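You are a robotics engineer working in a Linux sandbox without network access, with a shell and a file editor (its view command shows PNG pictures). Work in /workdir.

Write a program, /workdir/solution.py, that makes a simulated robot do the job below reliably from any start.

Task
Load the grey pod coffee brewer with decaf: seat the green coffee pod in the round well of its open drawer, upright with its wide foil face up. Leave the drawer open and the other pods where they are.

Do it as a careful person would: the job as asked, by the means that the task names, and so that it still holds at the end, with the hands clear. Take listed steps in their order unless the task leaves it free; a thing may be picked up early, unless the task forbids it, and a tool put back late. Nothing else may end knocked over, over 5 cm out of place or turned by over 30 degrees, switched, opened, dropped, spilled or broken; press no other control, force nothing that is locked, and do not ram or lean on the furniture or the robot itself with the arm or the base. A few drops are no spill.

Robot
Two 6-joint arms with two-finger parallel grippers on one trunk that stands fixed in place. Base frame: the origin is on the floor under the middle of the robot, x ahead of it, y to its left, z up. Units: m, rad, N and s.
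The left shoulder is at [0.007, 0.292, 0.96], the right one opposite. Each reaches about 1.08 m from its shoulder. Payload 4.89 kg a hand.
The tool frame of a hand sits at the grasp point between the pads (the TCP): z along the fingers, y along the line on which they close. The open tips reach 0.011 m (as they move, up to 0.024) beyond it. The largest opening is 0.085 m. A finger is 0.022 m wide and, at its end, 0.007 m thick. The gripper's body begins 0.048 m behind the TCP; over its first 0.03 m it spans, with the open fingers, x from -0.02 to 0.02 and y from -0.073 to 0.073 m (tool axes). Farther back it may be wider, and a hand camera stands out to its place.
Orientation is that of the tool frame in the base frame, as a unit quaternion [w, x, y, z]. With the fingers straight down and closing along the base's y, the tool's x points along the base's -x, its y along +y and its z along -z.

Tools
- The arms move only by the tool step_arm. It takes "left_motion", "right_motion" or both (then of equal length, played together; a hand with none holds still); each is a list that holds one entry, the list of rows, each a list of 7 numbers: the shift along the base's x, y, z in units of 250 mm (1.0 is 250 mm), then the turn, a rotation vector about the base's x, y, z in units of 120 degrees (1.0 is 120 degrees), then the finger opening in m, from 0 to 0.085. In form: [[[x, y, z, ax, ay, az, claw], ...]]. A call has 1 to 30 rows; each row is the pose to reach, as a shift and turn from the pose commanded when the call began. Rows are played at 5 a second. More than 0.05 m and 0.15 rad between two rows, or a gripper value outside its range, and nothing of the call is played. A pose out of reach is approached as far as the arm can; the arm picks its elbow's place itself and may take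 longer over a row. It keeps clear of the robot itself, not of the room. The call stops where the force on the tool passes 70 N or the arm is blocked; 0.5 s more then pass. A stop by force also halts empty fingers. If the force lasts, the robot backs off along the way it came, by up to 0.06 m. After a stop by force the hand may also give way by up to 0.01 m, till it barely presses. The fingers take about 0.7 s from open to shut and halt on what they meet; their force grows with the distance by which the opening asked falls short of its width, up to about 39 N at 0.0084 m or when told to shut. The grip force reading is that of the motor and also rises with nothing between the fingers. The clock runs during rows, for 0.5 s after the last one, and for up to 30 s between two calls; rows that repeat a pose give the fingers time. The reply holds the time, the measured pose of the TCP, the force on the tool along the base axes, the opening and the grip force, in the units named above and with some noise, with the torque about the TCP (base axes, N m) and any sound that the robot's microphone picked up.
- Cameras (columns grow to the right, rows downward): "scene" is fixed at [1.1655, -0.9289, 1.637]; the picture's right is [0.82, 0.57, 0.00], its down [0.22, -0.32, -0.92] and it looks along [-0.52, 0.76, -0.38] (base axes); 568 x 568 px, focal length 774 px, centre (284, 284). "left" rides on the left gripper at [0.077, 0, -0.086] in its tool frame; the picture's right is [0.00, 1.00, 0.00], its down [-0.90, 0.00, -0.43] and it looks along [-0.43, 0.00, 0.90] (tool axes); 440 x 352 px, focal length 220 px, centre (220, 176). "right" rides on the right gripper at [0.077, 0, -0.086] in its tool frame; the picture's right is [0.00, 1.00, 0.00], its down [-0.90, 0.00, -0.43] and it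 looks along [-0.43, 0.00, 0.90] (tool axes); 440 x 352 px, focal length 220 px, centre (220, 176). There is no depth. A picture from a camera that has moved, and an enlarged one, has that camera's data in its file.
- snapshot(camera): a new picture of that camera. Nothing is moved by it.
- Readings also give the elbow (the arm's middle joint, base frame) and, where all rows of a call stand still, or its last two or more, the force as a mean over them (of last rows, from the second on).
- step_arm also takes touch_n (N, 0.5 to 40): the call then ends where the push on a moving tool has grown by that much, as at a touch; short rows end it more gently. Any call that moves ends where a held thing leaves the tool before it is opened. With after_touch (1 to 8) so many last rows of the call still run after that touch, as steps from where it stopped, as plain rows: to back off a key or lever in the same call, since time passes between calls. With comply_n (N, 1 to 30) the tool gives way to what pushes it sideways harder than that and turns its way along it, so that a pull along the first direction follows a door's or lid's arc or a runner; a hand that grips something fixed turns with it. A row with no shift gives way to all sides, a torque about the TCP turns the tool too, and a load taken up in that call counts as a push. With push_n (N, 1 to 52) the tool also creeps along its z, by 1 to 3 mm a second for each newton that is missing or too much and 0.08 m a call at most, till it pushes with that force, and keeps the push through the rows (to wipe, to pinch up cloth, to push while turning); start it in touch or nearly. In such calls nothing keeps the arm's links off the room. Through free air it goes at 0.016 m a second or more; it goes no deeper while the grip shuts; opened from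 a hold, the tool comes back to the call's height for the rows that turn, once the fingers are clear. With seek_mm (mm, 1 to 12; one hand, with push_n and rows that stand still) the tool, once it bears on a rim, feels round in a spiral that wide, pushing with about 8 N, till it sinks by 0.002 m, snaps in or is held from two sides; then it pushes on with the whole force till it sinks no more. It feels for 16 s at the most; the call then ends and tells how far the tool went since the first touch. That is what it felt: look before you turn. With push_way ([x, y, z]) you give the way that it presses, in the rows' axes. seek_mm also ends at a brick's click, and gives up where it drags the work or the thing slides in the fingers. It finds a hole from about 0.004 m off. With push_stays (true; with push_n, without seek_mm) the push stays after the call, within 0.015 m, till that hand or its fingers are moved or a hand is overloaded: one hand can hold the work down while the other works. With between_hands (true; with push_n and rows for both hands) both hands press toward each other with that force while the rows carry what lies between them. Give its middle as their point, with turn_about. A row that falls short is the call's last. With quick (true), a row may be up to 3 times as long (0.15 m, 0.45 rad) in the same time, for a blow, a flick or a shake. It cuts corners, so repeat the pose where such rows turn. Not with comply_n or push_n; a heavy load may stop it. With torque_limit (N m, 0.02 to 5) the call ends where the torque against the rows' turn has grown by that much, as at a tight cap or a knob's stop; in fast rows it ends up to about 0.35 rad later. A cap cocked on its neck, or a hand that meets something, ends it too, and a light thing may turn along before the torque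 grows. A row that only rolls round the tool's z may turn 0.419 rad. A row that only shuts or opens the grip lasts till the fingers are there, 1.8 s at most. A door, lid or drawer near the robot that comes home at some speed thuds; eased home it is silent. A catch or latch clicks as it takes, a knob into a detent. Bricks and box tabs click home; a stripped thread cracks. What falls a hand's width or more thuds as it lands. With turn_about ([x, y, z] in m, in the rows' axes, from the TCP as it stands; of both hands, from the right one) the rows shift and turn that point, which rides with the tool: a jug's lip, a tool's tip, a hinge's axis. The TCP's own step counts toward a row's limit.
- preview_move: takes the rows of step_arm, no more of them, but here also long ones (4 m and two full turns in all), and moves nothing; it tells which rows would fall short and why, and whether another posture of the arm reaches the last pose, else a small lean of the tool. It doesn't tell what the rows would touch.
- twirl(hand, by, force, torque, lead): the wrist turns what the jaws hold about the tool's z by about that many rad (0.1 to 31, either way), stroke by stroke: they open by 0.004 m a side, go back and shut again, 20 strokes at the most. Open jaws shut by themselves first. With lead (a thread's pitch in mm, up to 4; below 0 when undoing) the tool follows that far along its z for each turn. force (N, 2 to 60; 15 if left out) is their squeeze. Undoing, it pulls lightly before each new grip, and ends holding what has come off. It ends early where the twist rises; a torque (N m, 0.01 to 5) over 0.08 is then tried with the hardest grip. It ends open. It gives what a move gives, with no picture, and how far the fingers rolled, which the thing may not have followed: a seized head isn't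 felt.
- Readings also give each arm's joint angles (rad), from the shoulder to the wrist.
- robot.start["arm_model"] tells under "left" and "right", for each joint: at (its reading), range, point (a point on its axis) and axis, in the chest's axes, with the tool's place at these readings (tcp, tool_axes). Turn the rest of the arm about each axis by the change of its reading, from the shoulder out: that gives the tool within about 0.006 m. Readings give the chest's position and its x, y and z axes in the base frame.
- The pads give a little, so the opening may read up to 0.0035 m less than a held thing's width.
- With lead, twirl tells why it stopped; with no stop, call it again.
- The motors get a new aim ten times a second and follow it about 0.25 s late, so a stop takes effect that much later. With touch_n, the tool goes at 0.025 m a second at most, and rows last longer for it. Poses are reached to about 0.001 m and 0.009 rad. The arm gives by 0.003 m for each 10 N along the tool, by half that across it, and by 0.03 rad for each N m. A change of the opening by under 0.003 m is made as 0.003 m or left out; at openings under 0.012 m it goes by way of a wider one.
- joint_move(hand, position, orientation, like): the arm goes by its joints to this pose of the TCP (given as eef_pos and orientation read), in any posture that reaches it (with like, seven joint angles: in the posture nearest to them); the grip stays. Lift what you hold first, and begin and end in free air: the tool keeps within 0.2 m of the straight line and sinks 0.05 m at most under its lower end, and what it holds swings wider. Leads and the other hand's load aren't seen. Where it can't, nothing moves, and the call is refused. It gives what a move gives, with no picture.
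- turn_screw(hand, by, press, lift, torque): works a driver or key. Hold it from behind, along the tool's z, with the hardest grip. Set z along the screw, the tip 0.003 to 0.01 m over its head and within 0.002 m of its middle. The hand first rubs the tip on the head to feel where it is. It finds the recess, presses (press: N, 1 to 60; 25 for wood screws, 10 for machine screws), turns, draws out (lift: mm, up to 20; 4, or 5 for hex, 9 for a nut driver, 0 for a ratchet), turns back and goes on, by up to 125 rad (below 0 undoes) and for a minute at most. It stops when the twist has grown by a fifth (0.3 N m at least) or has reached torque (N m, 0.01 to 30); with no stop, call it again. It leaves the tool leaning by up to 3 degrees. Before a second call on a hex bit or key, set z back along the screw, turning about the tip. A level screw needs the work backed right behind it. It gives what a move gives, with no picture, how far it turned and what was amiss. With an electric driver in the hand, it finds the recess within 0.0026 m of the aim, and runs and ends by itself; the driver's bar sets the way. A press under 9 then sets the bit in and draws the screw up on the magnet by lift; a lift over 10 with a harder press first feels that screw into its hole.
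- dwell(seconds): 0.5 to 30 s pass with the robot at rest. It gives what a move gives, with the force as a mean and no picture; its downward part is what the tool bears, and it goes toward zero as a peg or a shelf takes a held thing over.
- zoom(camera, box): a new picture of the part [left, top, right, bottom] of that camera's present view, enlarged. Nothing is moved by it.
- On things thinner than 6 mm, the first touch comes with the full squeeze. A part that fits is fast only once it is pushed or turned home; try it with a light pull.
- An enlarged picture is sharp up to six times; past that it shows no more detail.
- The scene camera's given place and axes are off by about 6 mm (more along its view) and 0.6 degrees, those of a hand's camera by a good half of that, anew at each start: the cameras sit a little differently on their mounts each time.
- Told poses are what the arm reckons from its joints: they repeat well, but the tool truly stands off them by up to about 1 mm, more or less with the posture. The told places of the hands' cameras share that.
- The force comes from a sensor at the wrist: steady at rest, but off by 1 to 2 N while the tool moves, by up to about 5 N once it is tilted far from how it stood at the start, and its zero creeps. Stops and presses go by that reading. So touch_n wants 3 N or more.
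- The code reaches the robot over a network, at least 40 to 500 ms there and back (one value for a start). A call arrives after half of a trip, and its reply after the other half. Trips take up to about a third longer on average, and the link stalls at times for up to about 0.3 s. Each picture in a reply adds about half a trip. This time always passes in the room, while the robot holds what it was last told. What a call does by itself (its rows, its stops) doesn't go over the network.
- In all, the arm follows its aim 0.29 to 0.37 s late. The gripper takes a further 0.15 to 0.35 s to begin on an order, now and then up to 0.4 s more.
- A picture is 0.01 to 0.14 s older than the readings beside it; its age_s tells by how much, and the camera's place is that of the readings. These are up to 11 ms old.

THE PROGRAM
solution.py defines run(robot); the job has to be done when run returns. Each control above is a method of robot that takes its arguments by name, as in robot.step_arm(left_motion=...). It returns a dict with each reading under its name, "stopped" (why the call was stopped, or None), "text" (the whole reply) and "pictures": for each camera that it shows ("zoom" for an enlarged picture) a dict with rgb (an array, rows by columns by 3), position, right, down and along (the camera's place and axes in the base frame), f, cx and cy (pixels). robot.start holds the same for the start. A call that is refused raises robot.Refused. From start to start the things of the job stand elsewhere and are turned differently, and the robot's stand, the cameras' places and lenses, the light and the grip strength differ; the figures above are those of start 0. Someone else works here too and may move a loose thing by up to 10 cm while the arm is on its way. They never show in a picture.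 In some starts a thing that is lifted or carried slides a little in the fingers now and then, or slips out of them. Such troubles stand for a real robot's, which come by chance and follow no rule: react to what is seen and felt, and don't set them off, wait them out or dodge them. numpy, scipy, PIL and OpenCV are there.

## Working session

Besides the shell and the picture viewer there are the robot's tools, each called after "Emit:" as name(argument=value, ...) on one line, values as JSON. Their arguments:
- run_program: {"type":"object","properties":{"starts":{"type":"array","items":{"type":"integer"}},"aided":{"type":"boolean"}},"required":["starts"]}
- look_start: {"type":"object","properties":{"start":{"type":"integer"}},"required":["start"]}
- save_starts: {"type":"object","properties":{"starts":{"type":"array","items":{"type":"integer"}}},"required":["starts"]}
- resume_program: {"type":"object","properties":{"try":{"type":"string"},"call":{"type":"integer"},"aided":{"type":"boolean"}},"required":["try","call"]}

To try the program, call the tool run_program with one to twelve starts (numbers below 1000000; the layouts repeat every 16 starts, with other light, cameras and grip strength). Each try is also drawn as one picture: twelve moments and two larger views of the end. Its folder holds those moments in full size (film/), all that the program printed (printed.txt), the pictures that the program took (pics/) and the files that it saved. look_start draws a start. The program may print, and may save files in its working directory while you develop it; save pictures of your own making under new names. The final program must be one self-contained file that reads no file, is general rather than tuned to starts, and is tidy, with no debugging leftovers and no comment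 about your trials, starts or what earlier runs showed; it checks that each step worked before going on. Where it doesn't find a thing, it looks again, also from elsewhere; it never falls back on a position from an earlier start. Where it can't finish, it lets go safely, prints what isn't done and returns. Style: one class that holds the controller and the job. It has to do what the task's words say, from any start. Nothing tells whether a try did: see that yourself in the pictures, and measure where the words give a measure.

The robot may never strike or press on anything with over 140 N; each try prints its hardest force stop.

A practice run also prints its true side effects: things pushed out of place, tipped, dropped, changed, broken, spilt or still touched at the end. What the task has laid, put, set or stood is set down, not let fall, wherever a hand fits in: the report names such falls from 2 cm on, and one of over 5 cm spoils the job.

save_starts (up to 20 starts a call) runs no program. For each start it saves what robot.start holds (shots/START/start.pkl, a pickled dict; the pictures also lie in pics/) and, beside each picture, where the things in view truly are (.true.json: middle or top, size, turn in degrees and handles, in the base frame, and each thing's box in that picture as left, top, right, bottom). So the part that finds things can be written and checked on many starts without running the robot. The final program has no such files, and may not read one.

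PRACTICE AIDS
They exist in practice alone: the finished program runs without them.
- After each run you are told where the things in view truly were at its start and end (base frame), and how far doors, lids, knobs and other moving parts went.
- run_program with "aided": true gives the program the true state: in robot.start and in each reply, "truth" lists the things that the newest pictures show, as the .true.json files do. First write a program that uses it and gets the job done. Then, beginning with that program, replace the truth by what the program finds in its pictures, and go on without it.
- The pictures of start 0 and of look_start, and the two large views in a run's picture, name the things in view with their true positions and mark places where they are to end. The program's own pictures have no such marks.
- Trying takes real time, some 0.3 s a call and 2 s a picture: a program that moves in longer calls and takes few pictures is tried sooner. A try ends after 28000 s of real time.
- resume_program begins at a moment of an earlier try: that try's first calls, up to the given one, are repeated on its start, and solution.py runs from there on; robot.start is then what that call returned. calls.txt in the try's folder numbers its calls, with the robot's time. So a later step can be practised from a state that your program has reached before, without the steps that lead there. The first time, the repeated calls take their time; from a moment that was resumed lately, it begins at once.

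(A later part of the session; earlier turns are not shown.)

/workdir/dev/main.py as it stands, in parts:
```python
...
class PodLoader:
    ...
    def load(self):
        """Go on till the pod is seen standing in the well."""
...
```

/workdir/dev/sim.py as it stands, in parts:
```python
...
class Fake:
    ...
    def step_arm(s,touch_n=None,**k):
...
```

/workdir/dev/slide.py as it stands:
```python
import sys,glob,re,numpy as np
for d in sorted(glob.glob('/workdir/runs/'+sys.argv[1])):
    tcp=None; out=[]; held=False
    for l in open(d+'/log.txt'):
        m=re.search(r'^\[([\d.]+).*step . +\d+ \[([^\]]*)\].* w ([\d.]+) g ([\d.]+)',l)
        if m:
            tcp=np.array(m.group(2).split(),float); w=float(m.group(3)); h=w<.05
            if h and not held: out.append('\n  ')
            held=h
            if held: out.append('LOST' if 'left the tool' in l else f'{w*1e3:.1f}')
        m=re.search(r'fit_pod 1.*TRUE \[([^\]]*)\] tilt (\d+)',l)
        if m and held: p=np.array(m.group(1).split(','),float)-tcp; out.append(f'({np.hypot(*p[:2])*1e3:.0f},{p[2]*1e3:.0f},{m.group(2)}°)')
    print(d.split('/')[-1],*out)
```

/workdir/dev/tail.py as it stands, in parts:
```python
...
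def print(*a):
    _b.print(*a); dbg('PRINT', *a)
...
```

Emit:
run_program(starts=[56,57,58,59,60,61,62,63,64,65,66,67])

```text
start 56: the program ran to its end; ended at 60 s after 39 calls; force stops 0; side effects: none; picture: runs/025_start56/film.png
truly, at the start (base frame, m): coffee pod middle [0.705, -0.187, 0.94], turned 157.0 degrees; pod seat top [0.72, 0.178, 1.182], turned -21.0 degrees; large cup button middle [0.686, 0.267, 1.203], slid to -0.0 (shut 0.0, open 0.004); pod drawer middle [0.713, 0.159, 1.194], slid to 0.085 (shut 0.0, open 0.085); small cup button middle [0.699, 0.3, 1.203], slid to -0.0 (shut 0.0, open 0.004); wine glass middle [0.793, 0.228, 1.373], turned -135.0 degrees; stoneware mug middle [0.728, 0.351, 1.546], turned -35.0 degrees
truly, at the end (base frame, m): coffee pod middle [0.72, 0.176, 1.202], turned -75.0 degrees; pod seat top [0.72, 0.178, 1.182], turned -21.0 degrees
truly, parts that move: large cup button slides from 0 (shut) to 4 (open) mm: -0 at the start, -0 to -0 on the way, -0 at the end; pod drawer slides from 0 (shut) to 85 (open) mm: 85 at the start, 85 to 85 on the way, 85 at the end; small cup button slides from 0 (shut) to 4 (open) mm: -0 at the start, -0 to -0 on the way, -0 at the end; coffee drawer slides from 0 (shut) to 420 (open) mm: 0 at the start, 0 to 0 on the way, 0 at the end
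The green pod stands in the well, foil up.

start 57: the program ran to its end; ended at 64 s after 47 calls; force stops 0; side effects: none; picture: runs/025_start57/film.png
truly, at the start (base frame, m): coffee pod middle [0.35, -0.15, 0.94], turned 118.0 degrees; pod seat top [0.685, 0.066, 1.182], turned -66.0 degrees; pod drawer middle [0.666, 0.058, 1.194], slid to 0.085 (shut 0.0, open 0.085); large cup button middle [0.724, 0.153, 1.203], slid to -0.0 (shut 0.0, open 0.004); wine glass middle [0.772, 0.05, 1.373], turned 180.0 degrees; small cup button middle [0.756, 0.167, 1.203], slid to -0.0 (shut 0.0, open 0.004); wine glass middle [0.765, -0.06, 1.373], turned 180.0 degrees
truly, at the end (base frame, m): coffee pod middle [0.686, 0.066, 1.202], turned -172.0 degrees; pod seat top [0.685, 0.066, 1.182], turned -66.0 degrees
truly, parts that move: pod drawer slides from 0 (shut) to 85 (open) mm: 85 at the start, 85 to 85 on the way, 85 at the end; large cup button slides from 0 (shut) to 4 (open) mm: -0 at the start, -0 to -0 on the way, -0 at the end; small cup button slides from 0 (shut) to 4 (open) mm: -0 at the start, -0 to -0 on the way, -0 at the end; coffee drawer slides from 0 (shut) to 420 (open) mm: 0 at the start, 0 to 0 on the way, 0 at the end
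The green pod stands in the well, foil up.

start 58: the program ran to its end; ended at 53 s after 39 calls; force stops 0; side effects: none; picture: runs/025_start58/film.png
truly, at the start (base frame, m): coffee pod middle [0.544, -0.238, 0.94], turned -167.0 degrees; pod seat top [0.635, 0.066, 1.182], turned -66.0 degrees; pod drawer middle [0.616, 0.058, 1.194], slid to 0.085 (shut 0.0, open 0.085); large cup button middle [0.674, 0.153, 1.203], slid to -0.0 (shut 0.0, open 0.004); wine glass middle [0.722, 0.05, 1.373], turned 180.0 degrees; small cup button middle [0.706, 0.167, 1.203], slid to -0.0 (shut 0.0, open 0.004); wine glass middle [0.715, -0.06, 1.373], turned 180.0 degrees; wine glass middle [0.725, -0.17, 1.373], turned 180.0 degrees
truly, at the end (base frame, m): coffee pod middle [0.635, 0.068, 1.202], turned 159.0 degrees; pod seat top [0.635, 0.066, 1.182], turned -66.0 degrees
truly, parts that move: pod drawer slides from 0 (shut) to 85 (open) mm: 85 at the start, 85 to 85 on the way, 85 at the end; large cup button slides from 0 (shut) to 4 (open) mm: -0 at the start, -0 to -0 on the way, -0 at the end; small cup button slides from 0 (shut) to 4 (open) mm: -0 at the start, -0 to -0 on the way, -0 at the end
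The green pod stands in the well, foil up.

start 59: the program ran to its end; ended at 65 s after 43 calls; force stops 0; side effects: none; picture: runs/025_start59/film.png
truly, at the start (base frame, m): coffee pod middle [0.371, -0.438, 0.94], turned -122.0 degrees; pod drawer middle [0.616, 0.108, 1.194], slid to 0.085 (shut 0.0, open 0.085); wine glass middle [0.715, -0.01, 1.373], turned 180.0 degrees; wine glass middle [0.722, 0.1, 1.373], turned 180.0 degrees; large cup button middle [0.674, 0.203, 1.203], slid to -0.0 (shut 0.0, open 0.004)
truly, at the end (base frame, m): coffee pod middle [0.636, 0.118, 1.202], turned 15.0 degrees
truly, parts that move: pod drawer slides from 0 (shut) to 85 (open) mm: 85 at the start, 85 to 85 on the way, 85 at the end; large cup button slides from 0 (shut) to 4 (open) mm: -0 at the start, -0 to -0 on the way, -0 at the end; small cup button slides from 0 (shut) to 4 (open) mm: -0 at the start, -0 to -0 on the way, -0 at the end; top cutlery drawer slides from 0 (shut) to 420 (open) mm: 0 at the start, 0 to 0 on the way, 0 at the end
The green pod stands in the well, foil up.

start 60: the program ran to its end; ended at 95 s after 51 calls; force stops 0; side effects: none; picture: runs/025_start60/film.png
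truly, at the start (base frame, m): coffee pod middle [0.595, -0.111, 0.94], turned 86.0 degrees; pod seat top [0.685, 0.066, 1.182], turned -66.0 degrees; pod drawer middle [0.666, 0.058, 1.194], slid to 0.085 (shut 0.0, open 0.085); large cup button middle [0.724, 0.153, 1.203], slid to -0.0 (shut 0.0, open 0.004); wine glass middle [0.772, 0.05, 1.373], turned 180.0 degrees; wine glass middle [0.775, -0.17, 1.373], turned 180.0 degrees; small cup button middle [0.756, 0.167, 1.203], slid to -0.0 (shut 0.0, open 0.004); wine glass middle [0.765, -0.06, 1.373], turned 180.0 degrees
truly, at the end (base frame, m): coffee pod middle [0.686, 0.066, 1.202], turned 122.0 degrees; pod seat top [0.685, 0.066, 1.182], turned -66.0 degrees
truly, parts that move: pod drawer slides from 0 (shut) to 85 (open) mm: 85 at the start, 85 to 85 on the way, 85 at the end; large cup button slides from 0 (shut) to 4 (open) mm: -0 at the start, -0 to -0 on the way, -0 at the end; small cup button slides from 0 (shut) to 4 (open) mm: -0 at the start, -0 to -0 on the way, -0 at the end
The pod is not where it was.
The green pod stands in the well, foil up.

start 61: the program ran to its end; ended at 145 s after 97 calls; force stops 0; side effects: none; picture: runs/025_start61/film.png
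truly, at the start (base frame, m): coffee pod middle [0.626, -0.122, 0.94], turned -113.0 degrees; pod seat top [0.635, 0.116, 1.182], turned -66.0 degrees; pod drawer middle [0.616, 0.108, 1.194], slid to 0.085 (shut 0.0, open 0.085); large cup button middle [0.674, 0.203, 1.203], slid to -0.0 (shut 0.0, open 0.004); wine glass middle [0.722, 0.1, 1.373], turned 180.0 degrees; wine glass middle [0.725, -0.12, 1.373], turned 180.0 degrees; wine glass middle [0.715, -0.01, 1.373], turned 180.0 degrees
truly, at the end (base frame, m): coffee pod middle [0.639, 0.118, 1.202], turned -138.0 degrees; pod seat top [0.635, 0.116, 1.182], turned -66.0 degrees
truly, parts that move: pod drawer slides from 0 (shut) to 85 (open) mm: 85 at the start, 85 to 85 on the way, 85 at the end; large cup button slides from 0 (shut) to 4 (open) mm: -0 at the start, -0 to -0 on the way, -0 at the end; small cup button slides from 0 (shut) to 4 (open) mm: -0 at the start, -0 to -0 on the way, -0 at the end
The pod slipped out of the fingers.
The pod slipped out of the fingers.
The green pod stands in the well, foil up.

start 62: the program ran to its end; ended at 217 s after 138 calls; force stops 0; side effects: none; picture: runs/025_start62/film.png
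truly, at the start (base frame, m): coffee pod middle [0.482, 0.024, 0.94], turned 14.0 degrees; pod seat top [0.685, 0.066, 1.182], turned -66.0 degrees; pod drawer middle [0.666, 0.058, 1.194], slid to 0.085 (shut 0.0, open 0.085); wine glass middle [0.765, -0.06, 1.373], turned 180.0 degrees; large cup button middle [0.724, 0.153, 1.203], slid to -0.0 (shut 0.0, open 0.004); wine glass middle [0.772, 0.05, 1.373], turned 180.0 degrees; small cup button middle [0.756, 0.167, 1.203], slid to -0.0 (shut 0.0, open 0.004)
truly, at the end (base frame, m): pod seat top [0.685, 0.066, 1.182], turned -66.0 degrees
truly, parts that move: pod drawer slides from 0 (shut) to 85 (open) mm: 85 at the start, 85 to 85 on the way, 85 at the end; large cup button slides from 0 (shut) to 4 (open) mm: -0 at the start, -0 to -0 on the way, -0 at the end; small cup button slides from 0 (shut) to 4 (open) mm: -0 at the start, -0 to -0 on the way, -0 at the end; coffee drawer slides from 0 (shut) to 420 (open) mm: 0 at the start, 0 to 0 on the way, 0 at the end
The pod slipped out of the fingers.
The pod slipped out of the fingers.
The green pod is not seated: it was not found.

start 63: the program ran to its end; ended at 87 s after 51 calls; force stops 0; side effects: none; picture: runs/025_start63/film.png
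truly, at the start (base frame, m): coffee pod middle [0.331, -0.101, 0.94], turned 141.0 degrees; pod seat top [0.635, 0.166, 1.182], turned -66.0 degrees; wine glass middle [0.725, -0.07, 1.373], turned 180.0 degrees; pod drawer middle [0.616, 0.158, 1.194], slid to 0.085 (shut 0.0, open 0.085); wine glass middle [0.715, 0.04, 1.373], turned 180.0 degrees; drinking glass middle [0.715, -0.14, 1.56], turned 180.0 degrees; wine glass middle [0.722, 0.15, 1.373], turned 180.0 degrees; large cup button middle [0.674, 0.253, 1.203], slid to -0.0 (shut 0.0, open 0.004); drinking glass middle [0.725, -0.025, 1.56], turned 180.0 degrees; drinking glass middle [0.715, -0.26, 1.56], turned 180.0 degrees; small cup button middle [0.706, 0.267, 1.203], slid to -0.0 (shut 0.0, open 0.004)
truly, at the end (base frame, m): coffee pod middle [0.636, 0.167, 1.202], turned -178.0 degrees; pod seat top [0.635, 0.166, 1.182], turned -66.0 degrees; pod drawer middle [0.616, 0.158, 1.194], slid to 0.085 (shut 0.0, open 0.085); large cup button middle [0.674, 0.253, 1.203], slid to -0.0 (shut 0.0, open 0.004)
truly, parts that move: pod drawer slides from 0 (shut) to 85 (open) mm: 85 at the start, 85 to 85 on the way, 85 at the end; large cup button slides from 0 (shut) to 4 (open) mm: -0 at the start, -0 to -0 on the way, -0 at the end; small cup button slides from 0 (shut) to 4 (open) mm: -0 at the start, -0 to -0 on the way, -0 at the end; coffee drawer slides from 0 (shut) to 420 (open) mm: 0 at the start, 0 to 0 on the way, 0 at the end
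The pod is not where it was.
The green pod stands in the well, foil up.

start 64: the program ran to its end; ended at 80 s after 55 calls; force stops 0; side effects: none; picture: runs/025_start64/film.png
truly, at the start (base frame, m): coffee pod middle [0.768, -0.154, 0.94], turned 147.0 degrees; pod seat top [0.72, 0.178, 1.182], turned -21.0 degrees; large cup button middle [0.686, 0.267, 1.203], slid to -0.0 (shut 0.0, open 0.004); pod drawer middle [0.713, 0.159, 1.194], slid to 0.085 (shut 0.0, open 0.085); small cup button middle [0.699, 0.3, 1.203], slid to -0.0 (shut 0.0, open 0.004); stoneware mug middle [0.728, 0.351, 1.546], turned -35.0 degrees; wine glass middle [0.793, 0.228, 1.373], turned -135.0 degrees
truly, at the end (base frame, m): coffee pod middle [0.72, 0.181, 1.202], turned 149.0 degrees; pod seat top [0.72, 0.178, 1.182], turned -21.0 degrees
truly, parts that move: large cup button slides from 0 (shut) to 4 (open) mm: -0 at the start, -0 to -0 on the way, -0 at the end; pod drawer slides from 0 (shut) to 85 (open) mm: 85 at the start, 85 to 85 on the way, 85 at the end; small cup button slides from 0 (shut) to 4 (open) mm: -0 at the start, -0 to -0 on the way, -0 at the end; coffee drawer slides from 0 (shut) to 420 (open) mm: 0 at the start, 0 to 0 on the way, 0 at the end
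The pod is not where it was.
The green pod stands in the well, foil up.

start 65: the program ran to its end; ended at 265 s after 202 calls; force stops 0; side effects: none; picture: runs/025_start65/film.png
truly, at the start (base frame, m): coffee pod middle [0.47, -0.201, 0.94], turned 60.0 degrees; pod seat top [0.635, 0.066, 1.182], turned -66.0 degrees; pod drawer middle [0.616, 0.058, 1.194], slid to 0.085 (shut 0.0, open 0.085); wine glass middle [0.722, 0.05, 1.373], turned 180.0 degrees; large cup button middle [0.674, 0.153, 1.203], slid to -0.0 (shut 0.0, open 0.004); wine glass middle [0.715, -0.06, 1.373], turned 180.0 degrees; wine glass middle [0.725, -0.17, 1.373], turned 180.0 degrees; small cup button middle [0.706, 0.167, 1.203], slid to -0.0 (shut 0.0, open 0.004); stoneware mug middle [0.76, -0.004, 1.546], turned -30.0 degrees; stoneware mug middle [0.763, 0.183, 1.546], turned -80.0 degrees; drinking glass middle [0.715, -0.24, 1.56], turned 180.0 degrees; drinking glass middle [0.725, -0.125, 1.56], turned 180.0 degrees; wine glass middle [0.82, 0.05, 1.373], turned 180.0 degrees
truly, at the end (base frame, m): coffee pod middle [0.637, 0.067, 1.202], turned -84.0 degrees; pod seat top [0.635, 0.066, 1.182], turned -66.0 degrees
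truly, parts that move: pod drawer slides from 0 (shut) to 85 (open) mm: 85 at the start, 85 to 85 on the way, 85 at the end; large cup button slides from 0 (shut) to 4 (open) mm: -0 at the start, -0 to -0 on the way, -0 at the end; small cup button slides from 0 (shut) to 4 (open) mm: -0 at the start, -0 to -0 on the way, -0 at the end; coffee drawer slides from 0 (shut) to 420 (open) mm: 0 at the start, 0 to 0 on the way, 0 at the end
The pod is not where it was.
The pod slipped out of the fingers.
The pod slipped out of the fingers.
The pod slipped out of the fingers.
The pod slipped out of the fingers.
The pod is not where it was.
The green pod stands in the well, foil up.

start 66: the program ran to its end; ended at 103 s after 81 calls; force stops 0; side effects: pod is still touched; picture: runs/025_start66/film.png
truly, at the start (base frame, m): coffee pod middle [0.474, -0.077, 0.94], turned 60.0 degrees; pod drawer middle [0.616, 0.158, 1.194], slid to 0.085 (shut 0.0, open 0.085); wine glass middle [0.725, -0.07, 1.373], turned 180.0 degrees; wine glass middle [0.722, 0.15, 1.373], turned 180.0 degrees; wine glass middle [0.715, 0.04, 1.373], turned 180.0 degrees; large cup button middle [0.674, 0.253, 1.203], slid to -0.0 (shut 0.0, open 0.004); small cup button middle [0.706, 0.267, 1.203], slid to -0.0 (shut 0.0, open 0.004); stoneware mug middle [0.76, 0.096, 1.546], turned -30.0 degrees; coffee pod middle [0.33, -0.2, 0.94], turned 180.0 degrees
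truly, at the end (base frame, m): pod seat top [0.635, 0.166, 1.182], turned -66.0 degrees; pod drawer middle [0.616, 0.158, 1.194], slid to 0.085 (shut 0.0, open 0.085); large cup button middle [0.674, 0.253, 1.203], slid to -0.0 (shut 0.0, open 0.004)
truly, parts that move: pod drawer slides from 0 (shut) to 85 (open) mm: 85 at the start, 85 to 85 on the way, 85 at the end; large cup button slides from 0 (shut) to 4 (open) mm: -0 at the start, -0 to -0 on the way, -0 at the end; small cup button slides from 0 (shut) to 4 (open) mm: -0 at the start, -0 to -0 on the way, -0 at the end
The pod slipped out of the fingers.
The green pod is not seated: it was not found.

start 67: the program ran to its end; ended at 52 s after 39 calls; force stops 0; side effects: none; picture: runs/025_start67/film.png
truly, at the start (base frame, m): coffee pod middle [0.674, -0.094, 0.94], turned -155.0 degrees; pod seat top [0.685, 0.116, 1.182], turned -66.0 degrees; pod drawer middle [0.666, 0.108, 1.194], slid to 0.085 (shut 0.0, open 0.085); wine glass middle [0.775, -0.12, 1.373], turned 180.0 degrees; wine glass middle [0.765, -0.01, 1.373], turned 180.0 degrees; large cup button middle [0.724, 0.203, 1.203], slid to -0.0 (shut 0.0, open 0.004); wine glass middle [0.772, 0.1, 1.373], turned 180.0 degrees
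truly, at the end (base frame, m): coffee pod middle [0.686, 0.117, 1.202], turned -133.0 degrees; pod seat top [0.685, 0.116, 1.182], turned -66.0 degrees
truly, parts that move: pod drawer slides from 0 (shut) to 85 (open) mm: 85 at the start, 85 to 85 on the way, 85 at the end; large cup button slides from 0 (shut) to 4 (open) mm: -0 at the start, -0 to -0 on the way, -0 at the end; small cup button slides from 0 (shut) to 4 (open) mm: -0 at the start, -0 to -0 on the way, -0 at the end
The green pod stands in the well, foil up.
```

View /workdir/runs/025_start66/film.png

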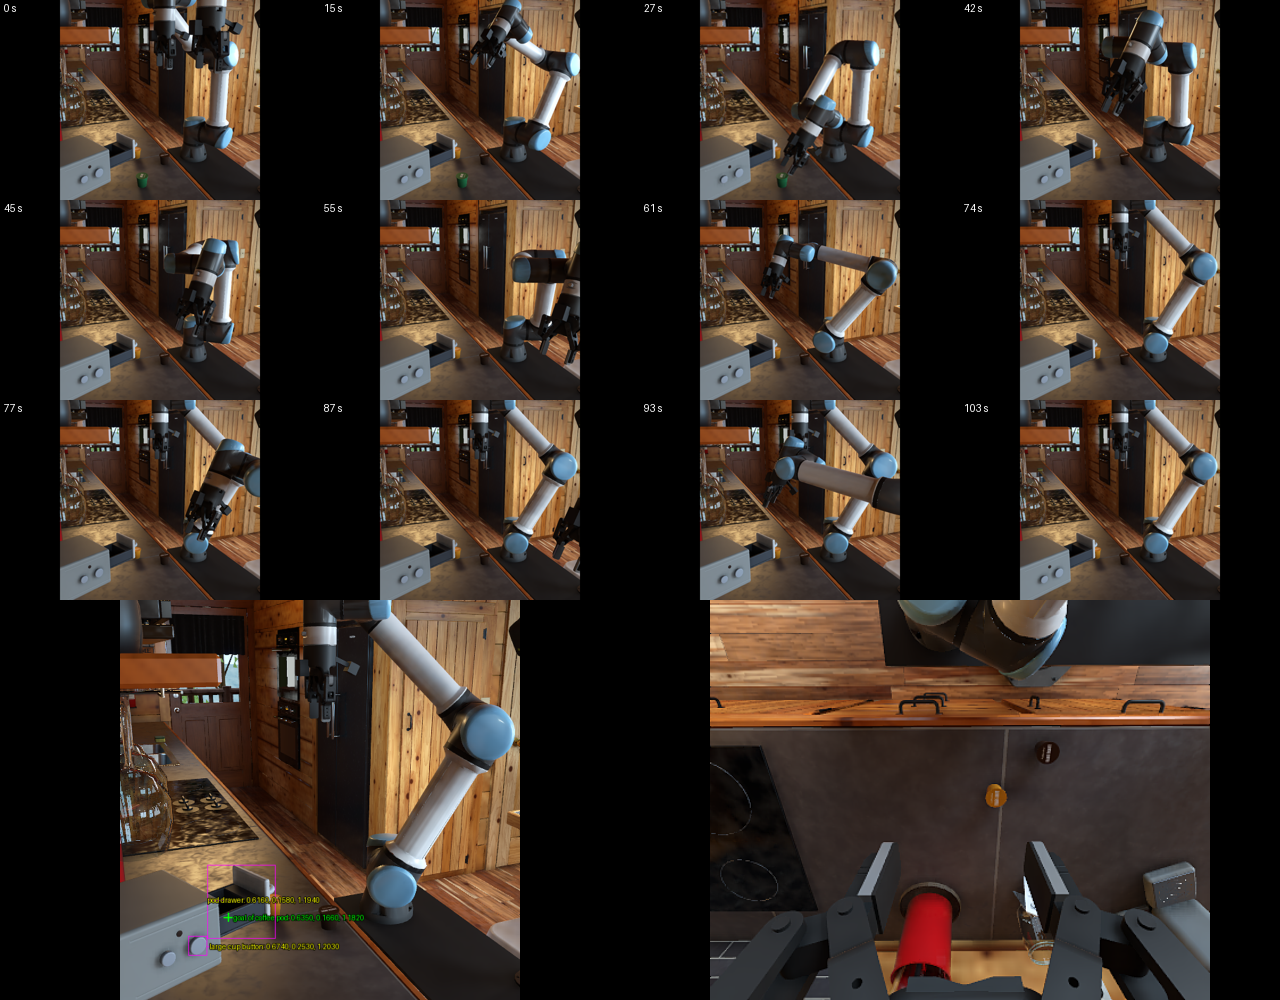

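View /workdir/runs/025_start62/film.png

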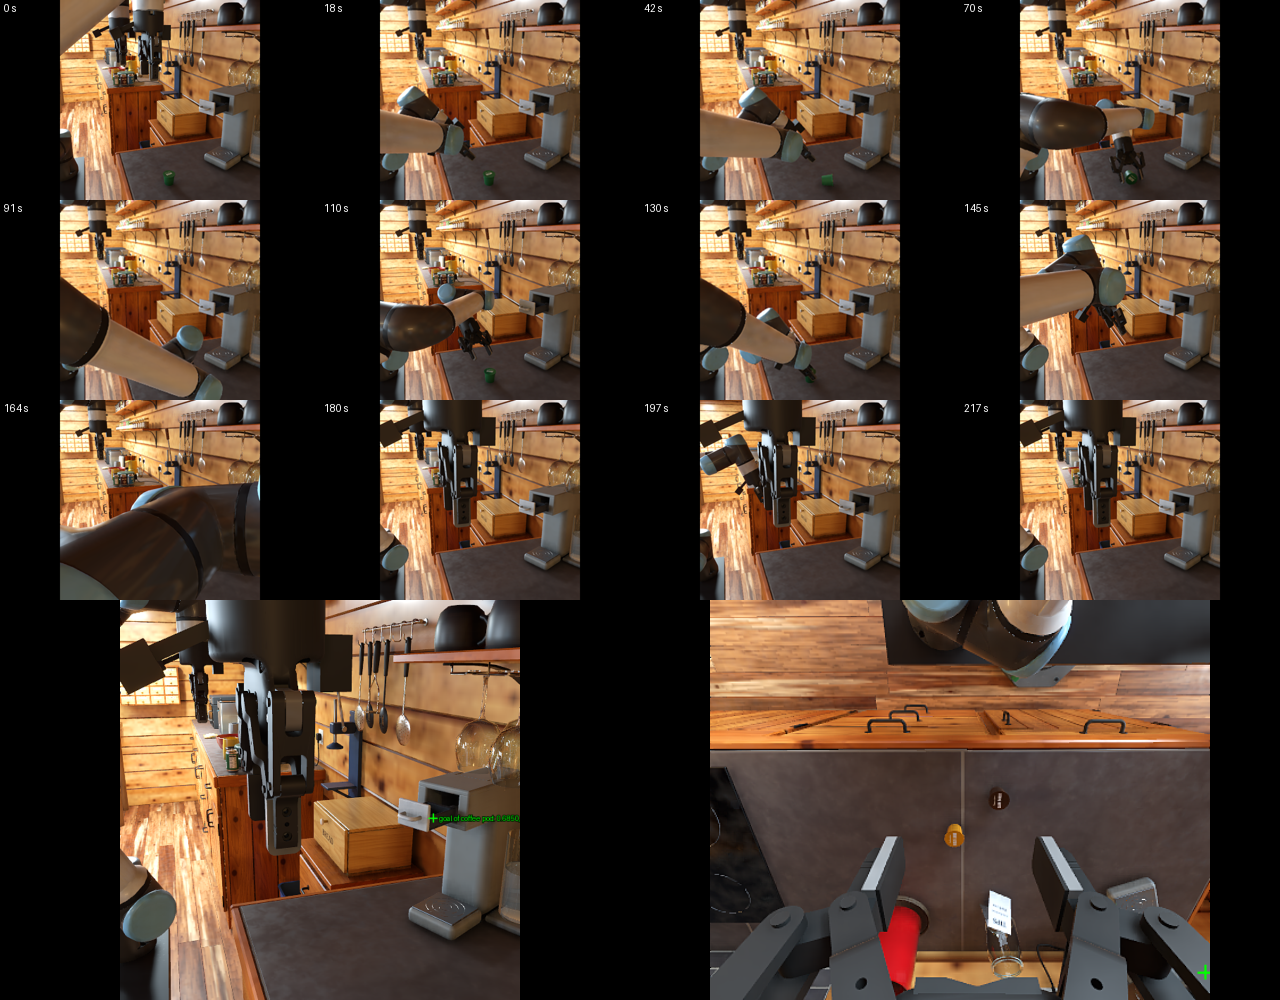

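```bash
cd /workdir; for s in 62 66; do echo == $s; grep -B7 -A3 dwell runs/025_start$s/calls.txt | tr '\n' ';'; echo; done; python3 - <<'E'
import json,glob
for s in (62,66):
    print(s)
    for f in sorted(glob.glob(f'/workdir/runs/025_start{s}/pics/*_right.json')):
        j=json.load(open(f)); print(f.split('/')[-1][:3],j['position'],j['along'],end=' | ') if (s==66 and 15<int(f.split('/')[-1][:3])<36) or (s==62 and 80<int(f.split('/')[-1][:3])<104) else None
    print()
E
```

```text
== 62
15 25.8 s step_arm;16 26.1 s snapshot;17 29.2 s step_arm;18 29.5 s snapshot;19 31.8 s step_arm;20 32.1 s snapshot;21 34.2 s step_arm;22 36.0 s dwell;23 36.4 s snapshot;24 36.9 s snapshot;25 39.1 s step_arm;--;78 127.4 s snapshot;79 129.8 s step_arm;80 130.2 s snapshot;81 132.0 s step_arm;82 132.3 s snapshot;83 135.1 s step_arm;84 138.1 s step_arm;85 139.9 s dwell;86 140.3 s snapshot;87 140.8 s snapshot;88 141.3 s snapshot;
== 66
22 30.5 s snapshot;23 33.1 s step_arm;24 33.3 s snapshot;25 34.8 s step_arm;26 35.0 s snapshot;27 37.3 s step_arm;28 40.0 s step_arm;29 41.6 s dwell;30 41.7 s snapshot;31 41.9 s snapshot;32 42.2 s snapshot;
62
082 [0.4443, 0.2073, 1.0022] [0.2503, -0.9442, -0.2141] | 085 [0.4153, 0.111, 1.1681] [0.4282, -0.3966, -0.8119] | 088 [0.3154, 0.1295, 1.0877] [0.8008, -0.4302, -0.4167] | 090 [0.3327, 0.0732, 1.0576] [0.851, -0.1942, -0.4879] | 093 [0.3566, 0.0681, 1.0223] [0.8469, -0.1929, -0.4955] | 095 [0.3839, 0.0633, 0.9854] [0.8453, -0.2004, -0.4954] | 097 [0.3836, 0.0629, 0.9855] [0.8465, -0.1962, -0.4949] | 100 [0.3834, 0.0632, 1.05] [0.8465, -0.1993, -0.4936] | 
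66
018 [0.2748, -0.0896, 1.0889] [0.91, 0.06, -0.4102] | 020 [0.3106, -0.0881, 1.0584] [0.866, 0.0507, -0.4974] | 023 [0.3363, -0.0856, 1.0229] [0.8662, 0.0505, -0.4973] | 025 [0.3629, -0.0853, 0.9845] [0.8685, 0.0546, -0.4927] | 028 [0.3629, -0.0853, 0.9846] [0.8687, 0.0546, -0.4924] | 030 [0.3629, -0.0852, 1.0497] [0.8682, 0.054, -0.4932] | 035 [0.3932, 0.059, 1.3161] [0.7954, 0.3459, -0.4977] | 
```

```bash
cd /workdir; cat > solution.py <<'E'
import numpy as np
def run(robot):
    s = robot.start
    print(s['t'], s['right_eef_pos'], s['right_width'], s['stopped'], [l for l in s['text'].split('\n') if 'sound' in l or 'hear' in l])
    for k in range(14):
        cam = 'scene' if k % 2 == 0 else 'right'
        r = robot.snapshot(camera=cam)
        print(r['t'], cam, r['pictures'][cam].get('age_s'), [(t['centre'], t['tilt']) for t in r.get('truth', []) if t['name'] == 'coffee pod' and t['yaw'] != 180.0], [l for l in r['text'].split('\n') if 'sound' in l or 'hear' in l])
E
```

```text
(no output)
```

Emit:
resume_program(try="025_start66", call=28, aided=true)

```text
start 66: the program crashed; ended at 40 s after 1 calls; force stops 0; side effects: pod is still touched; picture: runs/026_start66/film.png
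truly, at the start (base frame, m): coffee pod middle [0.474, -0.077, 0.94], turned 60.0 degrees; pod drawer middle [0.616, 0.158, 1.194], slid to 0.085 (shut 0.0, open 0.085); wine glass middle [0.725, -0.07, 1.373], turned 180.0 degrees; wine glass middle [0.722, 0.15, 1.373], turned 180.0 degrees; wine glass middle [0.715, 0.04, 1.373], turned 180.0 degrees; large cup button middle [0.674, 0.253, 1.203], slid to -0.0 (shut 0.0, open 0.004); small cup button middle [0.706, 0.267, 1.203], slid to -0.0 (shut 0.0, open 0.004); stoneware mug middle [0.76, 0.096, 1.546], turned -30.0 degrees; coffee pod middle [0.33, -0.2, 0.94], turned 180.0 degrees
truly, at the end (base frame, m): coffee pod middle [-0.011, 0.156, 0.826], turned 107.0 degrees; pod drawer middle [0.616, 0.158, 1.194], slid to 0.085 (shut 0.0, open 0.085); wine glass middle [0.715, 0.04, 1.373], turned 180.0 degrees; wine glass middle [0.722, 0.15, 1.373], turned 180.0 degrees; large cup button middle [0.674, 0.253, 1.203], slid to -0.0 (shut 0.0, open 0.004); small cup button middle [0.706, 0.267, 1.203], slid to -0.0 (shut 0.0, open 0.004); wine glass middle [0.725, -0.07, 1.373], turned 180.0 degrees; wine glass middle [0.82, 0.15, 1.373], turned 180.0 degrees; stoneware mug middle [0.76, 0.096, 1.546], turned -30.0 degrees; stoneware mug middle [0.763, 0.283, 1.546], turned -80.0 degrees; pod coffee brewer middle [0.819, 0.187, 1.082], turned -66.0 degrees
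truly, parts that move: pod drawer slides from 0 (shut) to 85 (open) mm: 85 at the start, 85 to 85 on the way, 85 at the end; large cup button slides from 0 (shut) to 4 (open) mm: -0 at the start, -0 to -0 on the way, -0 at the end; small cup button slides from 0 (shut) to 4 (open) mm: -0 at the start, -0 to -0 on the way, -0 at the end; coffee drawer slides from 0 (shut) to 420 (open) mm: 0 at the start, 0 to 0 on the way, 0 at the end
40.0 [0.4963, 0.1048, 1.2897] 0.0384 stopped in row 8 (right hand): the held thing left the tool; the commanded pose is now the measured one ['heard: thud']
Traceback (most recent call last):
  File "solution.py", line 8, in run
    print(r['t'], cam, r['pictures'][cam].get('age_s'), [(t['centre'], t['tilt']) for t in r.get('truth', []) if t['name'] == 'coffee pod' and t['yaw'] != 180.0], [l for l in r['text'].split('\n') if 'sound' in l or 'hear' in l])
          ~^^^^^
KeyError: 't'
```

```bash
cd /workdir; cat > solution.py <<'E'
import numpy as np
def tr(r): return [(t['centre'], t['tilt']) for t in r.get('truth', []) if t['name'] == 'coffee pod' and t['yaw'] != 180.0]
def run(robot):
    s = robot.start
    for k in range(16):
        d = np.array([0.0, 0.024, 0.0]) if k < 6 else np.array([0, 0, 0.04])
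        r = robot.step_arm(right_motion=[[[*(d / 0.25), 0, 0, 0, 0.0385]]])
        p = robot.snapshot(camera='right')
        print(r['t'], r['right_eef_pos'], r['right_width'], r['right_grip_force'], tr(p), r['stopped'])
        if r['stopped'] or r['right_width'] < 0.04: break
    for k in range(4):
        print(tr(robot.snapshot(camera='scene')))
E
```

```text
(no output)
```

Emit:
resume_program(try="025_start66", call=26, aided=true)

```text
start 66: the program ran to its end; ended at 52 s after 30 calls; force stops 0; side effects: pod on the floor; picture: runs/027_start66/film.png
truly, at the start (base frame, m): coffee pod middle [0.474, -0.077, 0.94], turned 60.0 degrees; pod drawer middle [0.616, 0.158, 1.194], slid to 0.085 (shut 0.0, open 0.085); wine glass middle [0.725, -0.07, 1.373], turned 180.0 degrees; wine glass middle [0.722, 0.15, 1.373], turned 180.0 degrees; wine glass middle [0.715, 0.04, 1.373], turned 180.0 degrees; large cup button middle [0.674, 0.253, 1.203], slid to -0.0 (shut 0.0, open 0.004); small cup button middle [0.706, 0.267, 1.203], slid to -0.0 (shut 0.0, open 0.004); stoneware mug middle [0.76, 0.096, 1.546], turned -30.0 degrees; coffee pod middle [0.33, -0.2, 0.94], turned 180.0 degrees
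truly, at the end (base frame, m): coffee pod middle [0.509, 1.57, 0.031], turned -38.0 degrees; pod drawer middle [0.616, 0.158, 1.194], slid to 0.085 (shut 0.0, open 0.085); wine glass middle [0.715, 0.04, 1.373], turned 180.0 degrees; wine glass middle [0.722, 0.15, 1.373], turned 180.0 degrees; wine glass middle [0.725, -0.07, 1.373], turned 180.0 degrees; large cup button middle [0.674, 0.253, 1.203], slid to -0.0 (shut 0.0, open 0.004); small cup button middle [0.706, 0.267, 1.203], slid to -0.0 (shut 0.0, open 0.004); wine glass middle [0.82, 0.15, 1.373], turned 180.0 degrees; stoneware mug middle [0.76, 0.096, 1.546], turned -30.0 degrees; stoneware mug middle [0.763, 0.283, 1.546], turned -80.0 degrees
truly, parts that move: pod drawer slides from 0 (shut) to 85 (open) mm: 85 at the start, 85 to 85 on the way, 85 at the end; large cup button slides from 0 (shut) to 4 (open) mm: -0 at the start, -0 to -0 on the way, -0 at the end; small cup button slides from 0 (shut) to 4 (open) mm: -0 at the start, -0 to -0 on the way, -0 at the end; coffee drawer slides from 0 (shut) to 420 (open) mm: 0 at the start, 0 to 0 on the way, 0 at the end
36.1 [0.475, -0.0533, 1.0244] 0.0443 15.5 [([0.474, -0.053, 1.006], 0)] None
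37.3 [0.4752, -0.0291, 1.0238] 0.0443 16.0 [([0.474, -0.03, 1.006], 0)] None
38.6 [0.4746, -0.0048, 1.024] 0.0443 16.1 [([0.474, -0.005, 1.006], 0)] None
39.9 [0.4753, 0.0191, 1.0242] 0.0443 15.3 [([0.474, 0.019, 1.006], 0)] None
41.1 [0.475, 0.043, 1.0238] 0.0443 16.6 [([0.474, 0.043, 1.005], 0)] None
42.4 [0.4747, 0.0669, 1.0237] 0.0443 15.7 [([0.474, 0.066, 1.005], 0)] None
43.6 [0.475, 0.0669, 1.0638] 0.0443 16.0 [([0.474, 0.067, 1.046], 0)] None
44.9 [0.4752, 0.067, 1.1038] 0.0443 15.7 [([0.474, 0.067, 1.085], 0)] None
46.1 [0.4748, 0.0674, 1.1436] 0.0443 15.6 [([0.474, 0.067, 1.125], 0)] None
47.3 [0.4748, 0.0673, 1.1835] 0.0443 15.3 [([0.474, 0.067, 1.165], 0)] None
48.6 [0.475, 0.0665, 1.224] 0.0443 16.0 [([0.474, 0.066, 1.205], 0)] None
49.8 [0.4752, 0.0671, 1.264] 0.0443 15.9 [([0.474, 0.067, 1.246], 0)] None
51.1 [0.4748, 0.067, 1.3042] 0.0381 0.1 [([0.506, 0.441, 0.949], 63)] stopped in row 1 (right hand): the held thing left the tool; the commanded pose is now the measured one
[([0.547, 0.637, 0.79], 119)]
[([0.591, 0.845, 0.159], 165)]
[([0.615, 1.203, 0.047], 11)]
[([0.565, 1.462, 0.046], 105)]
```

```bash
cd /workdir; ls dev; for s in 42; do cut -c1-170 runs/017_start$s/log.txt | grep -v fit_pod | sed -n 12,75p | sed 's/ q \[.*\]//; s/cpu [0-9.]*//; s/z:(hd/(/; s/xz -0...//' ; done; cat runs/017_start42/printed.txt | head -30
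```

```text
aided1.py
aided2.py
base.py
cal.pkl
calib_brewer.py
calib_pod.py
data.py
ed.py
kin.py
lg.py
lib0.py
main.py
main_v1.py
main_v2.py
map0.pkl
map1.pkl
map10.pkl
map11.pkl
map12.pkl
map13.pkl
map14.pkl
map15.pkl
map2.pkl
map3.pkl
map4.pkl
map5.pkl
map6.pkl
map7.pkl
map8.pkl
map9.pkl
mont.py
mont2.py
one.py
pairs.pkl
pairs.py
pod.py
podobs.pkl
see.py
sim.py
singles.pkl
singles.py
slide.py
slips.py
stress.py
stress2.py
stress3.py
stress4.py
stress5.py
surv.py
t0.py
t1.py
t10.py
t2.py
t3.py
t4.py
t5.py
t6.py
t7.py
t8.py
t9.py
t_f.py
tail.py
tri.py
two.py
v.png
vis.py
[23.3 ] PRINT The pod is not where it was.
[23.3 ] let_go
[25.2 ]   step r 2 [ 0.52  -0.281  1.032] ( 61 pol 145)  w 0.0664 g 0.0 
[26.8 ]   step r 3 [ 0.5   -0.316  1.089] ( 61 pol 145)  w 0.0664 g 0.1 
[26.8 ] find_pod right [1.    0.016 0.   ] 0.9201159661467272
[26.8 ] measure_pod [ 0.639 -0.203  0.941]
[30.7 ]   step r 4 [ 0.604 -0.24   1.09 ] ( 46 pol 155)  w 0.0664 g 0.1 
[34.6 ]   step r 6 [ 0.555 -0.225  1.072] ( 16 pol 140)  w 0.0664 g 0.1 
[34.6 ] pick_up
[38.6 ]   step r 2 [ 0.589 -0.217  1.031] ( 16 pol 145)  w 0.0664 g 0.1 
[41.9 ]   step r 6 [ 0.614 -0.21   0.996] ( 16 pol 145)  w 0.0664 g 0.1 
[45.3 ]   step r 6 [ 0.639 -0.203  0.959] ( 16 pol 145)  w 0.0664 g 0.1 
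[47.7 ]   step r 2 [ 0.639 -0.203  0.959] ( 16 pol 145)  w 0.0444 g 16.1 
[50.8 ]   step r 3 [ 0.638 -0.203  1.024] ( 16 pol 145)  w 0.0444 g 18.0 
[56.8 ]   step r 25 [ 0.52  -0.097  1.025] ( 15 pol 145)  w 0.0444 g 18.5 
[58.4 ]   step r 3 [ 0.519 -0.06   1.024] ( 17 pol 145)  w 0.0444 g 18.5 
[63.0 ]   step r 9 [ 0.52  -0.059  0.959] ( 17 pol 145)  w 0.0444 g 18.3 stopped in row 9 (right hand): the force on the to
[63.0 ] let_go
[64.8 ]   step r 2 [ 0.521 -0.059  0.959] ( 17 pol 145)  w 0.0661 g 0.1 
[66.3 ]   step r 3 [ 0.482 -0.071  1.016] ( 17 pol 145)  w 0.0661 g 0.1 
[66.3 ] RES up 0.003 held 17 0.0444 18.0
[66.3 ] find_pod right [1.    0.016 0.   ] 0.9199312655045472
[66.3 ] measure_pod [ 0.519 -0.06   0.94 ]
[69.4 ]   step r 4 [ 0.51  -0.063  1.098] ( 15 pol 170)  w 0.0661 g 0.0 
[72.2 ]   step r 6 [ 0.438 -0.083  1.072] ( 16 pol 140)  w 0.0661 g 0.1 
[72.2 ] pick_up
[75.8 ]   step r 2 [ 0.471 -0.074  1.032] ( 16 pol 145)  w 0.0661 g 0.1 
[79.2 ]   step r 6 [ 0.496 -0.066  0.995] ( 16 pol 145)  w 0.0661 g 0.2 
[82.5 ]   step r 6 [ 0.521 -0.06   0.959] ( 16 pol 145)  w 0.0661 g 0.0 
[85.0 ]   step r 2 [ 0.521 -0.06   0.96 ] ( 16 pol 145)  w 0.0444 g 16.1 
[87.2 ]   step r 3 [ 0.521 -0.06   1.024] ( 16 pol 145)  w 0.0444 g 16.5 
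[91.2 ]   step r 15 [ 0.52  -0.059  1.024] ( 16 pol 145)  w 0.0444 g 20.1 
[95.7 ]   step r 9 [ 0.52 -0.06  0.96] ( 16 pol 145)  w 0.0444 g 20.6 stopped in row 9 (right hand): the force on the tool
[95.7 ] let_go
[97.8 ]   step r 2 [ 0.52 -0.06  0.96] ( 16 pol 145)  w 0.0667 g 0.0 
[99.4 ]   step r 3 [ 0.481 -0.071  1.017] ( 16 pol 145)  w 0.0667 g 0.2 
[99.4 ] RES up 0.003 held 14 0.0444 16.5
[99.4 ] find_pod right [1.    0.016 0.   ] 0.9200523610490934
[99.4 ] measure_pod [ 0.519 -0.06   0.941]
[102.6 ]   step r 4 [ 0.509 -0.063  1.099] ( 15 pol 170)  w 0.0667 g 0.2 
[105.5 ]   step r 6 [ 0.438 -0.084  1.072] ( 16 pol 140)  w 0.0667 g 0.0 
[105.5 ] pick_up
[110.9 ]   step r 2 [ 0.47  -0.075  1.033] ( 16 pol 145)  w 0.0667 g 0.1 
[114.3 ]   step r 6 [ 0.495 -0.068  0.995] ( 16 pol 145)  w 0.0667 g 0.1 
[117.7 ]   step r 6 [ 0.52  -0.06   0.959] ( 16 pol 145)  w 0.0667 g 0.0 
[121.0 ]   step r 2 [ 0.52  -0.06   0.959] ( 16 pol 145)  w 0.0444 g 20.6 
[123.2 ]   step r 3 [ 0.52  -0.06   1.024] ( 16 pol 145)  w 0.0444 g 20.8 
[127.4 ]   step r 15 [ 0.52  -0.06   1.024] ( 17 pol 145)  w 0.0441 g 19.2 
[131.9 ]   step r 9 [ 0.52  -0.06   0.959] ( 16 pol 145)  w 0.0441 g 19.3 stopped in row 9 (right hand): the force on the 
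[131.9 ] let_go
[133.7 ]   step r 2 [ 0.52  -0.06   0.959] ( 16 pol 145)  w 0.0664 g 0.0 
[135.3 ]   step r 3 [ 0.482 -0.071  1.017] ( 16 pol 145)  w 0.0664 g 0.1 
[135.3 ] RES up 0.0065 held 14 0.0444 20.8
[135.3 ] find_pod right [1.    0.016 0.   ] 0.9203528293192969
[135.3 ] measure_pod [ 0.518 -0.06   0.941]
[138.4 ]   step r 4 [ 0.508 -0.063  1.099] ( 15 pol 170)  w 0.0664 g 0.1 
[141.3 ]   step r 6 [ 0.439 -0.084  1.072] ( 16 pol 140)  w 0.0664 g 0.1 
[141.3 ] pick_up
[145.9 ]   step r 2 [ 0.469 -0.074  1.033] ( 16 pol 145)  w 0.0664 g 0.1 
[149.3 ]   step r 6 [ 0.496 -0.067  0.996] ( 16 pol 145)  w 0.0664 g 0.1 
[152.7 ]   step r 6 [ 0.52  -0.06   0.959] ( 16 pol 145)  w 0.0664 g 0.2 
[155.1 ]   step r 2 [ 0.52  -0.06   0.959] ( 16 pol 145)  w 0.0435 g 3.1 
[157.2 ]   step r 3 [ 0.52  -0.06   1.024] ( 16 pol 145)  w 0.0435 g 3.0 
[161.3 ]   step r 15 [ 0.519 -0.06   1.024] ( 16 pol 145)  w 0.0435 g 3.3 
```

```bash
cd /workdir; for f in dev/stress*.py dev/slide.py; do echo "## $f"; head -c 1500 $f | head -40; done 2>/dev/null | head -90; for s in 1 2 38 42; do echo start $s; grep RES runs/017_start$s/log.txt | cut -d']' -f2- | tr '\n' ';'; echo; done
```

```text
## dev/stress.py

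def run(robot):
    s = PodLoader(robot); s.survey(); out = []
    for k in range(7):
        s.find_pod(); s.pick_up()
        if s.grip is None: continue
        top = s.tool(); G = []; n = 0; g0 = s.grip.copy(); w = s.state[s.hand + '_width']
        while s.holding() and n < 10:
            s.check_grip(s.look())
            G.append(f"{s.state[s.hand + '_grip_force']:.0f}:{(s.grip[0,3]-g0[0,3])*1e3:.0f},{(s.grip[2,3]-g0[2,3])*1e3:.0f},{np.degrees(apart(g0,s.grip)[1]):.0f}")
            s.move([shifted(top, [0, 0.06 * (n % 2 == 0), -0.04 * (n % 4 < 2)])], CARRY); n += 1
        if s.holding():
            dbg('RES', 'held', w, *G)
            s.move([shifted(top, -0.04 * UP)], CARRY); s.lower(shifted(top, -0.06 * UP)); s.let_go()
        else:
            dbg('RES', 'LOST after', n, w, *G); s.let_go()
## dev/stress2.py

_pg = pod_grasps
def variant(name):
    rim, straight = POD_HALF * UP, np.eye(3)
    def f():
        H, W, C = _pg()
        if name == 'any': return H, W, C
        kinds = {'A': [(rim, l, 0.007, 0.045) for l in (35, 42, 50)], 'B': [(rim, l, 0.004, 0.045) for l in (35, 42, 50)],
                 'C': [(-0.001 * UP, l, 0.011, 0.0405) for l in (60, 66)]}[name]
        holds = [backed(frame(a, tool_axes(HEADINGS, s * np.radians(l))), b) for a, l, b, w in kinds for s in (1, -1)]
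        n = 24 * len(holds)
        return np.concatenate([H] + holds), np.r_[W, np.full(n, kinds[0][3])], np.r_[C + 20, np.full(n, 4.0)]
    globals()['pod_grasps'] = f

def run(robot):
    s = PodLoader(robot); s.survey(); n = 0
    go = s.go; last = [None]
    def go2(goals, costs=(0,)):
        k = go(goals, costs)
        if s.grip is None and len(goals) > 500: last[0] = k
        return k
    s.go = go2
    for k in range(34):
        s.find_pod()
        lying = abs(s.pod[2, 2]) < 0.5
        name = 'ABC'[n % 3] if lying else 'any'
        variant(name); s.pick_up()
        if s.grip is None: continue
        if last[0] >= len(_pg()[0]): n += 1
        else: name = 'other'
        t0 = s.state['t']; w = s.state[s.hand + '_width']
        if s.holding():
            s.check_grip(s.look()); spot = s.handy_spot()
            poses, cost = s.placings(s.grip, spot, s.counter, HEADINGS, np.radians(np.arange(-64, 65, 4)), LYING)
            from_foil = tool_axes(heading_of(-(poses @ s.grip)[:, :3, 2]),## dev/stress3.py

def run(robot):
    s = PodLoader(robot); s.survey(); lost = None
    s.holding = lambda: s.grip is not None and s.state[f"{s.hand}_width"] > s.opening + 0.0006
    globals()['print'] = lambda *a: dbg('PRINT', *a)
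    order = np.random.default_rng(int(abs(robot.start['left_eef_pos'][1]) * 1e4)).permutation(3)
    try:
        for k in range(24):
            s.find_pod()
            if lost is not None: dbg('RES', 'flung', round(100 * np.linalg.norm(s.pod[:2, 3] - lost[:2])), int(np.degrees(np.arccos(s.pod[2, 2])))); lost = None
            name = 'up' if s.pod[2, 2] > .5 else 'ly' if s.pod[2, 2] > -.5 else 'ov'
            sq = (0.003, 0.0065, 0.003)[order[k % 3]]; globals()['SQUEEZE'] = sq
            s.pick_up()
            if s.grip is None: continue
            t0 = s.state['t']; w = s.state[s.hand + '_width']; g = s.state[s.hand + '_grip_force']
            if s.holding():
                if name == 'up':
                    top = s.tool(); mid = shifted(top, np.r_[0.52, -0.06, top[2, 3]] - top[:3, 3])
                    s.move([mid, shifted(mid, [0, 0.05, 0]), shifted(mid, [0, -0.05, 0]), mid], 0.015)
                    if s.holding(): s.check_grip(s.look()); s.lower(shifted(mid, -(LIFT + .002) * UP))
                    if s.holding(): s.let_go()
                else:
                    s.handy_spot = lambda: np.r_[0.48, -0.1, s.counter]
                    s.put_aside()
            ok = s.grip is None
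            dbg('RES', name, sq, 'held' if ok else 'LOST', roun## dev/stress4.py

def run(robot):
    s = PodLoader(robot); s.survey()
    globals()['print'] = lambda *a: dbg('PRINT', *a)
    rng = np.random.default_rng(int(abs(robot.start['left_eef_pos'][1]) * 1e4))
    if LEFT(s):
        s.change_hands(); s.choose_hand = s.grasps
    low = s.lower; drops = [0, True]
    def lower(pose):
        if pose[2, 3] < 1.15 or not drops[1]: return low(pose)
        off = np.array([rng.uniform(-0.003, 0.022), rng.uniform(-0.016, 0.016), rng.uniform(0.035, 0.065)])
start 1
 RES up 0.0065 held 16 0.0436 18.3; RES up 0.003 LOST 2 0.0424 0.1;
start 2
 RES up 0.003 LOST 5 0.0444 17.7;
start 38
 RES up 0.003 held 13 0.0428 2.0; RES up 0.003 held 12 0.0428 3.2; RES up 0.0065 held 12 0.0432 20.3; RES up 0.003 held 12 0.0428 0.8; RES up 0.003 held 12 0.0428 2.9; RES up 0.0065 held 12 0.0428 19.9; RES up 0.003 held 12 0.0428 0.5; RES up 0.003 held 12 0.0428 3.3; RES up 0.0065 held 12 0.0428 20.0; RES up 0.003 held 11 0.0428 0.1; RES up 0.003 held 11 0.0432 3.0; RES up 0.0065 held 12 0.0428 19.6; RES up 0.003 held 12 0.0428 0.6; RES up 0.003 held 12 0.0428 2.8; RES up 0.0065 held 12 0.0428 20.1; RES up 0.003 held 12 0.0428 1.5; RES up 0.003 held 12 0.0428 2.8; RES up 0.0065 held 11 0.0428 20.1; RES up 0.003 held 12 0.0428 2.9; RES up 0.003 held 12 0.0428 1.2; RES up 0.0065 LOST 2 0.0375 0.0; RES flung 11 180; RES ov 0.003 held 12 0.0407 20.1; RES ly 0.003 held 11 0.0444 20.1; RES up 0.0065 held 12 0.0444 19.9;
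start 42
 RES up 0.003 held 17 0.0444 18.0; RES up 0.003 held 14 0.0444 16.5; RES up 0.0065 held 14 0.0444 20.8; RES up 0.003 held 13 0.0435 3.0; RES up 0.003 LOST 2 0.042 0.0; RES flung 0 0; RES up 0.0065 held 14 0.0435 7.9; RES up 0.003 held 14 0.0435 3.5; RES up 0.003 held 14 0.0435 3.1; RES up 0.0065 LOST 6 0.0435 20.5; RES flung 8 82; RES ly 0.003 LOST 3 0.0441 18.4; RES flung 11 82; RES ly 0.003 held 14 0.0432 1.4; RES ly 0.0065 held 14 0.0432 21.8; RES up 0.003 held 14 0.0432 2.6; RES up 0.003 held 13 0.0432 1.0; RES up 0.0065 held 13 0.0432 16.7; RES up 0.003 held 14 0.0429 3.7; RES up 0.003 held 13 0.0429 1.0; RES up 0.0065 LOST 6 0.0429 16.5; RES flung 4 0; RES up 0.003 held 14 0.0444 16.5; RES up 0.003 LOST 5 0.0444 19.4; RES flung 5 0; RES up 0.0065 held 14 0.0429 21.0; RES up 0.003 held 13 0.0429 1.1; RES up 0.003 held 14 0.0429 2.7;
```

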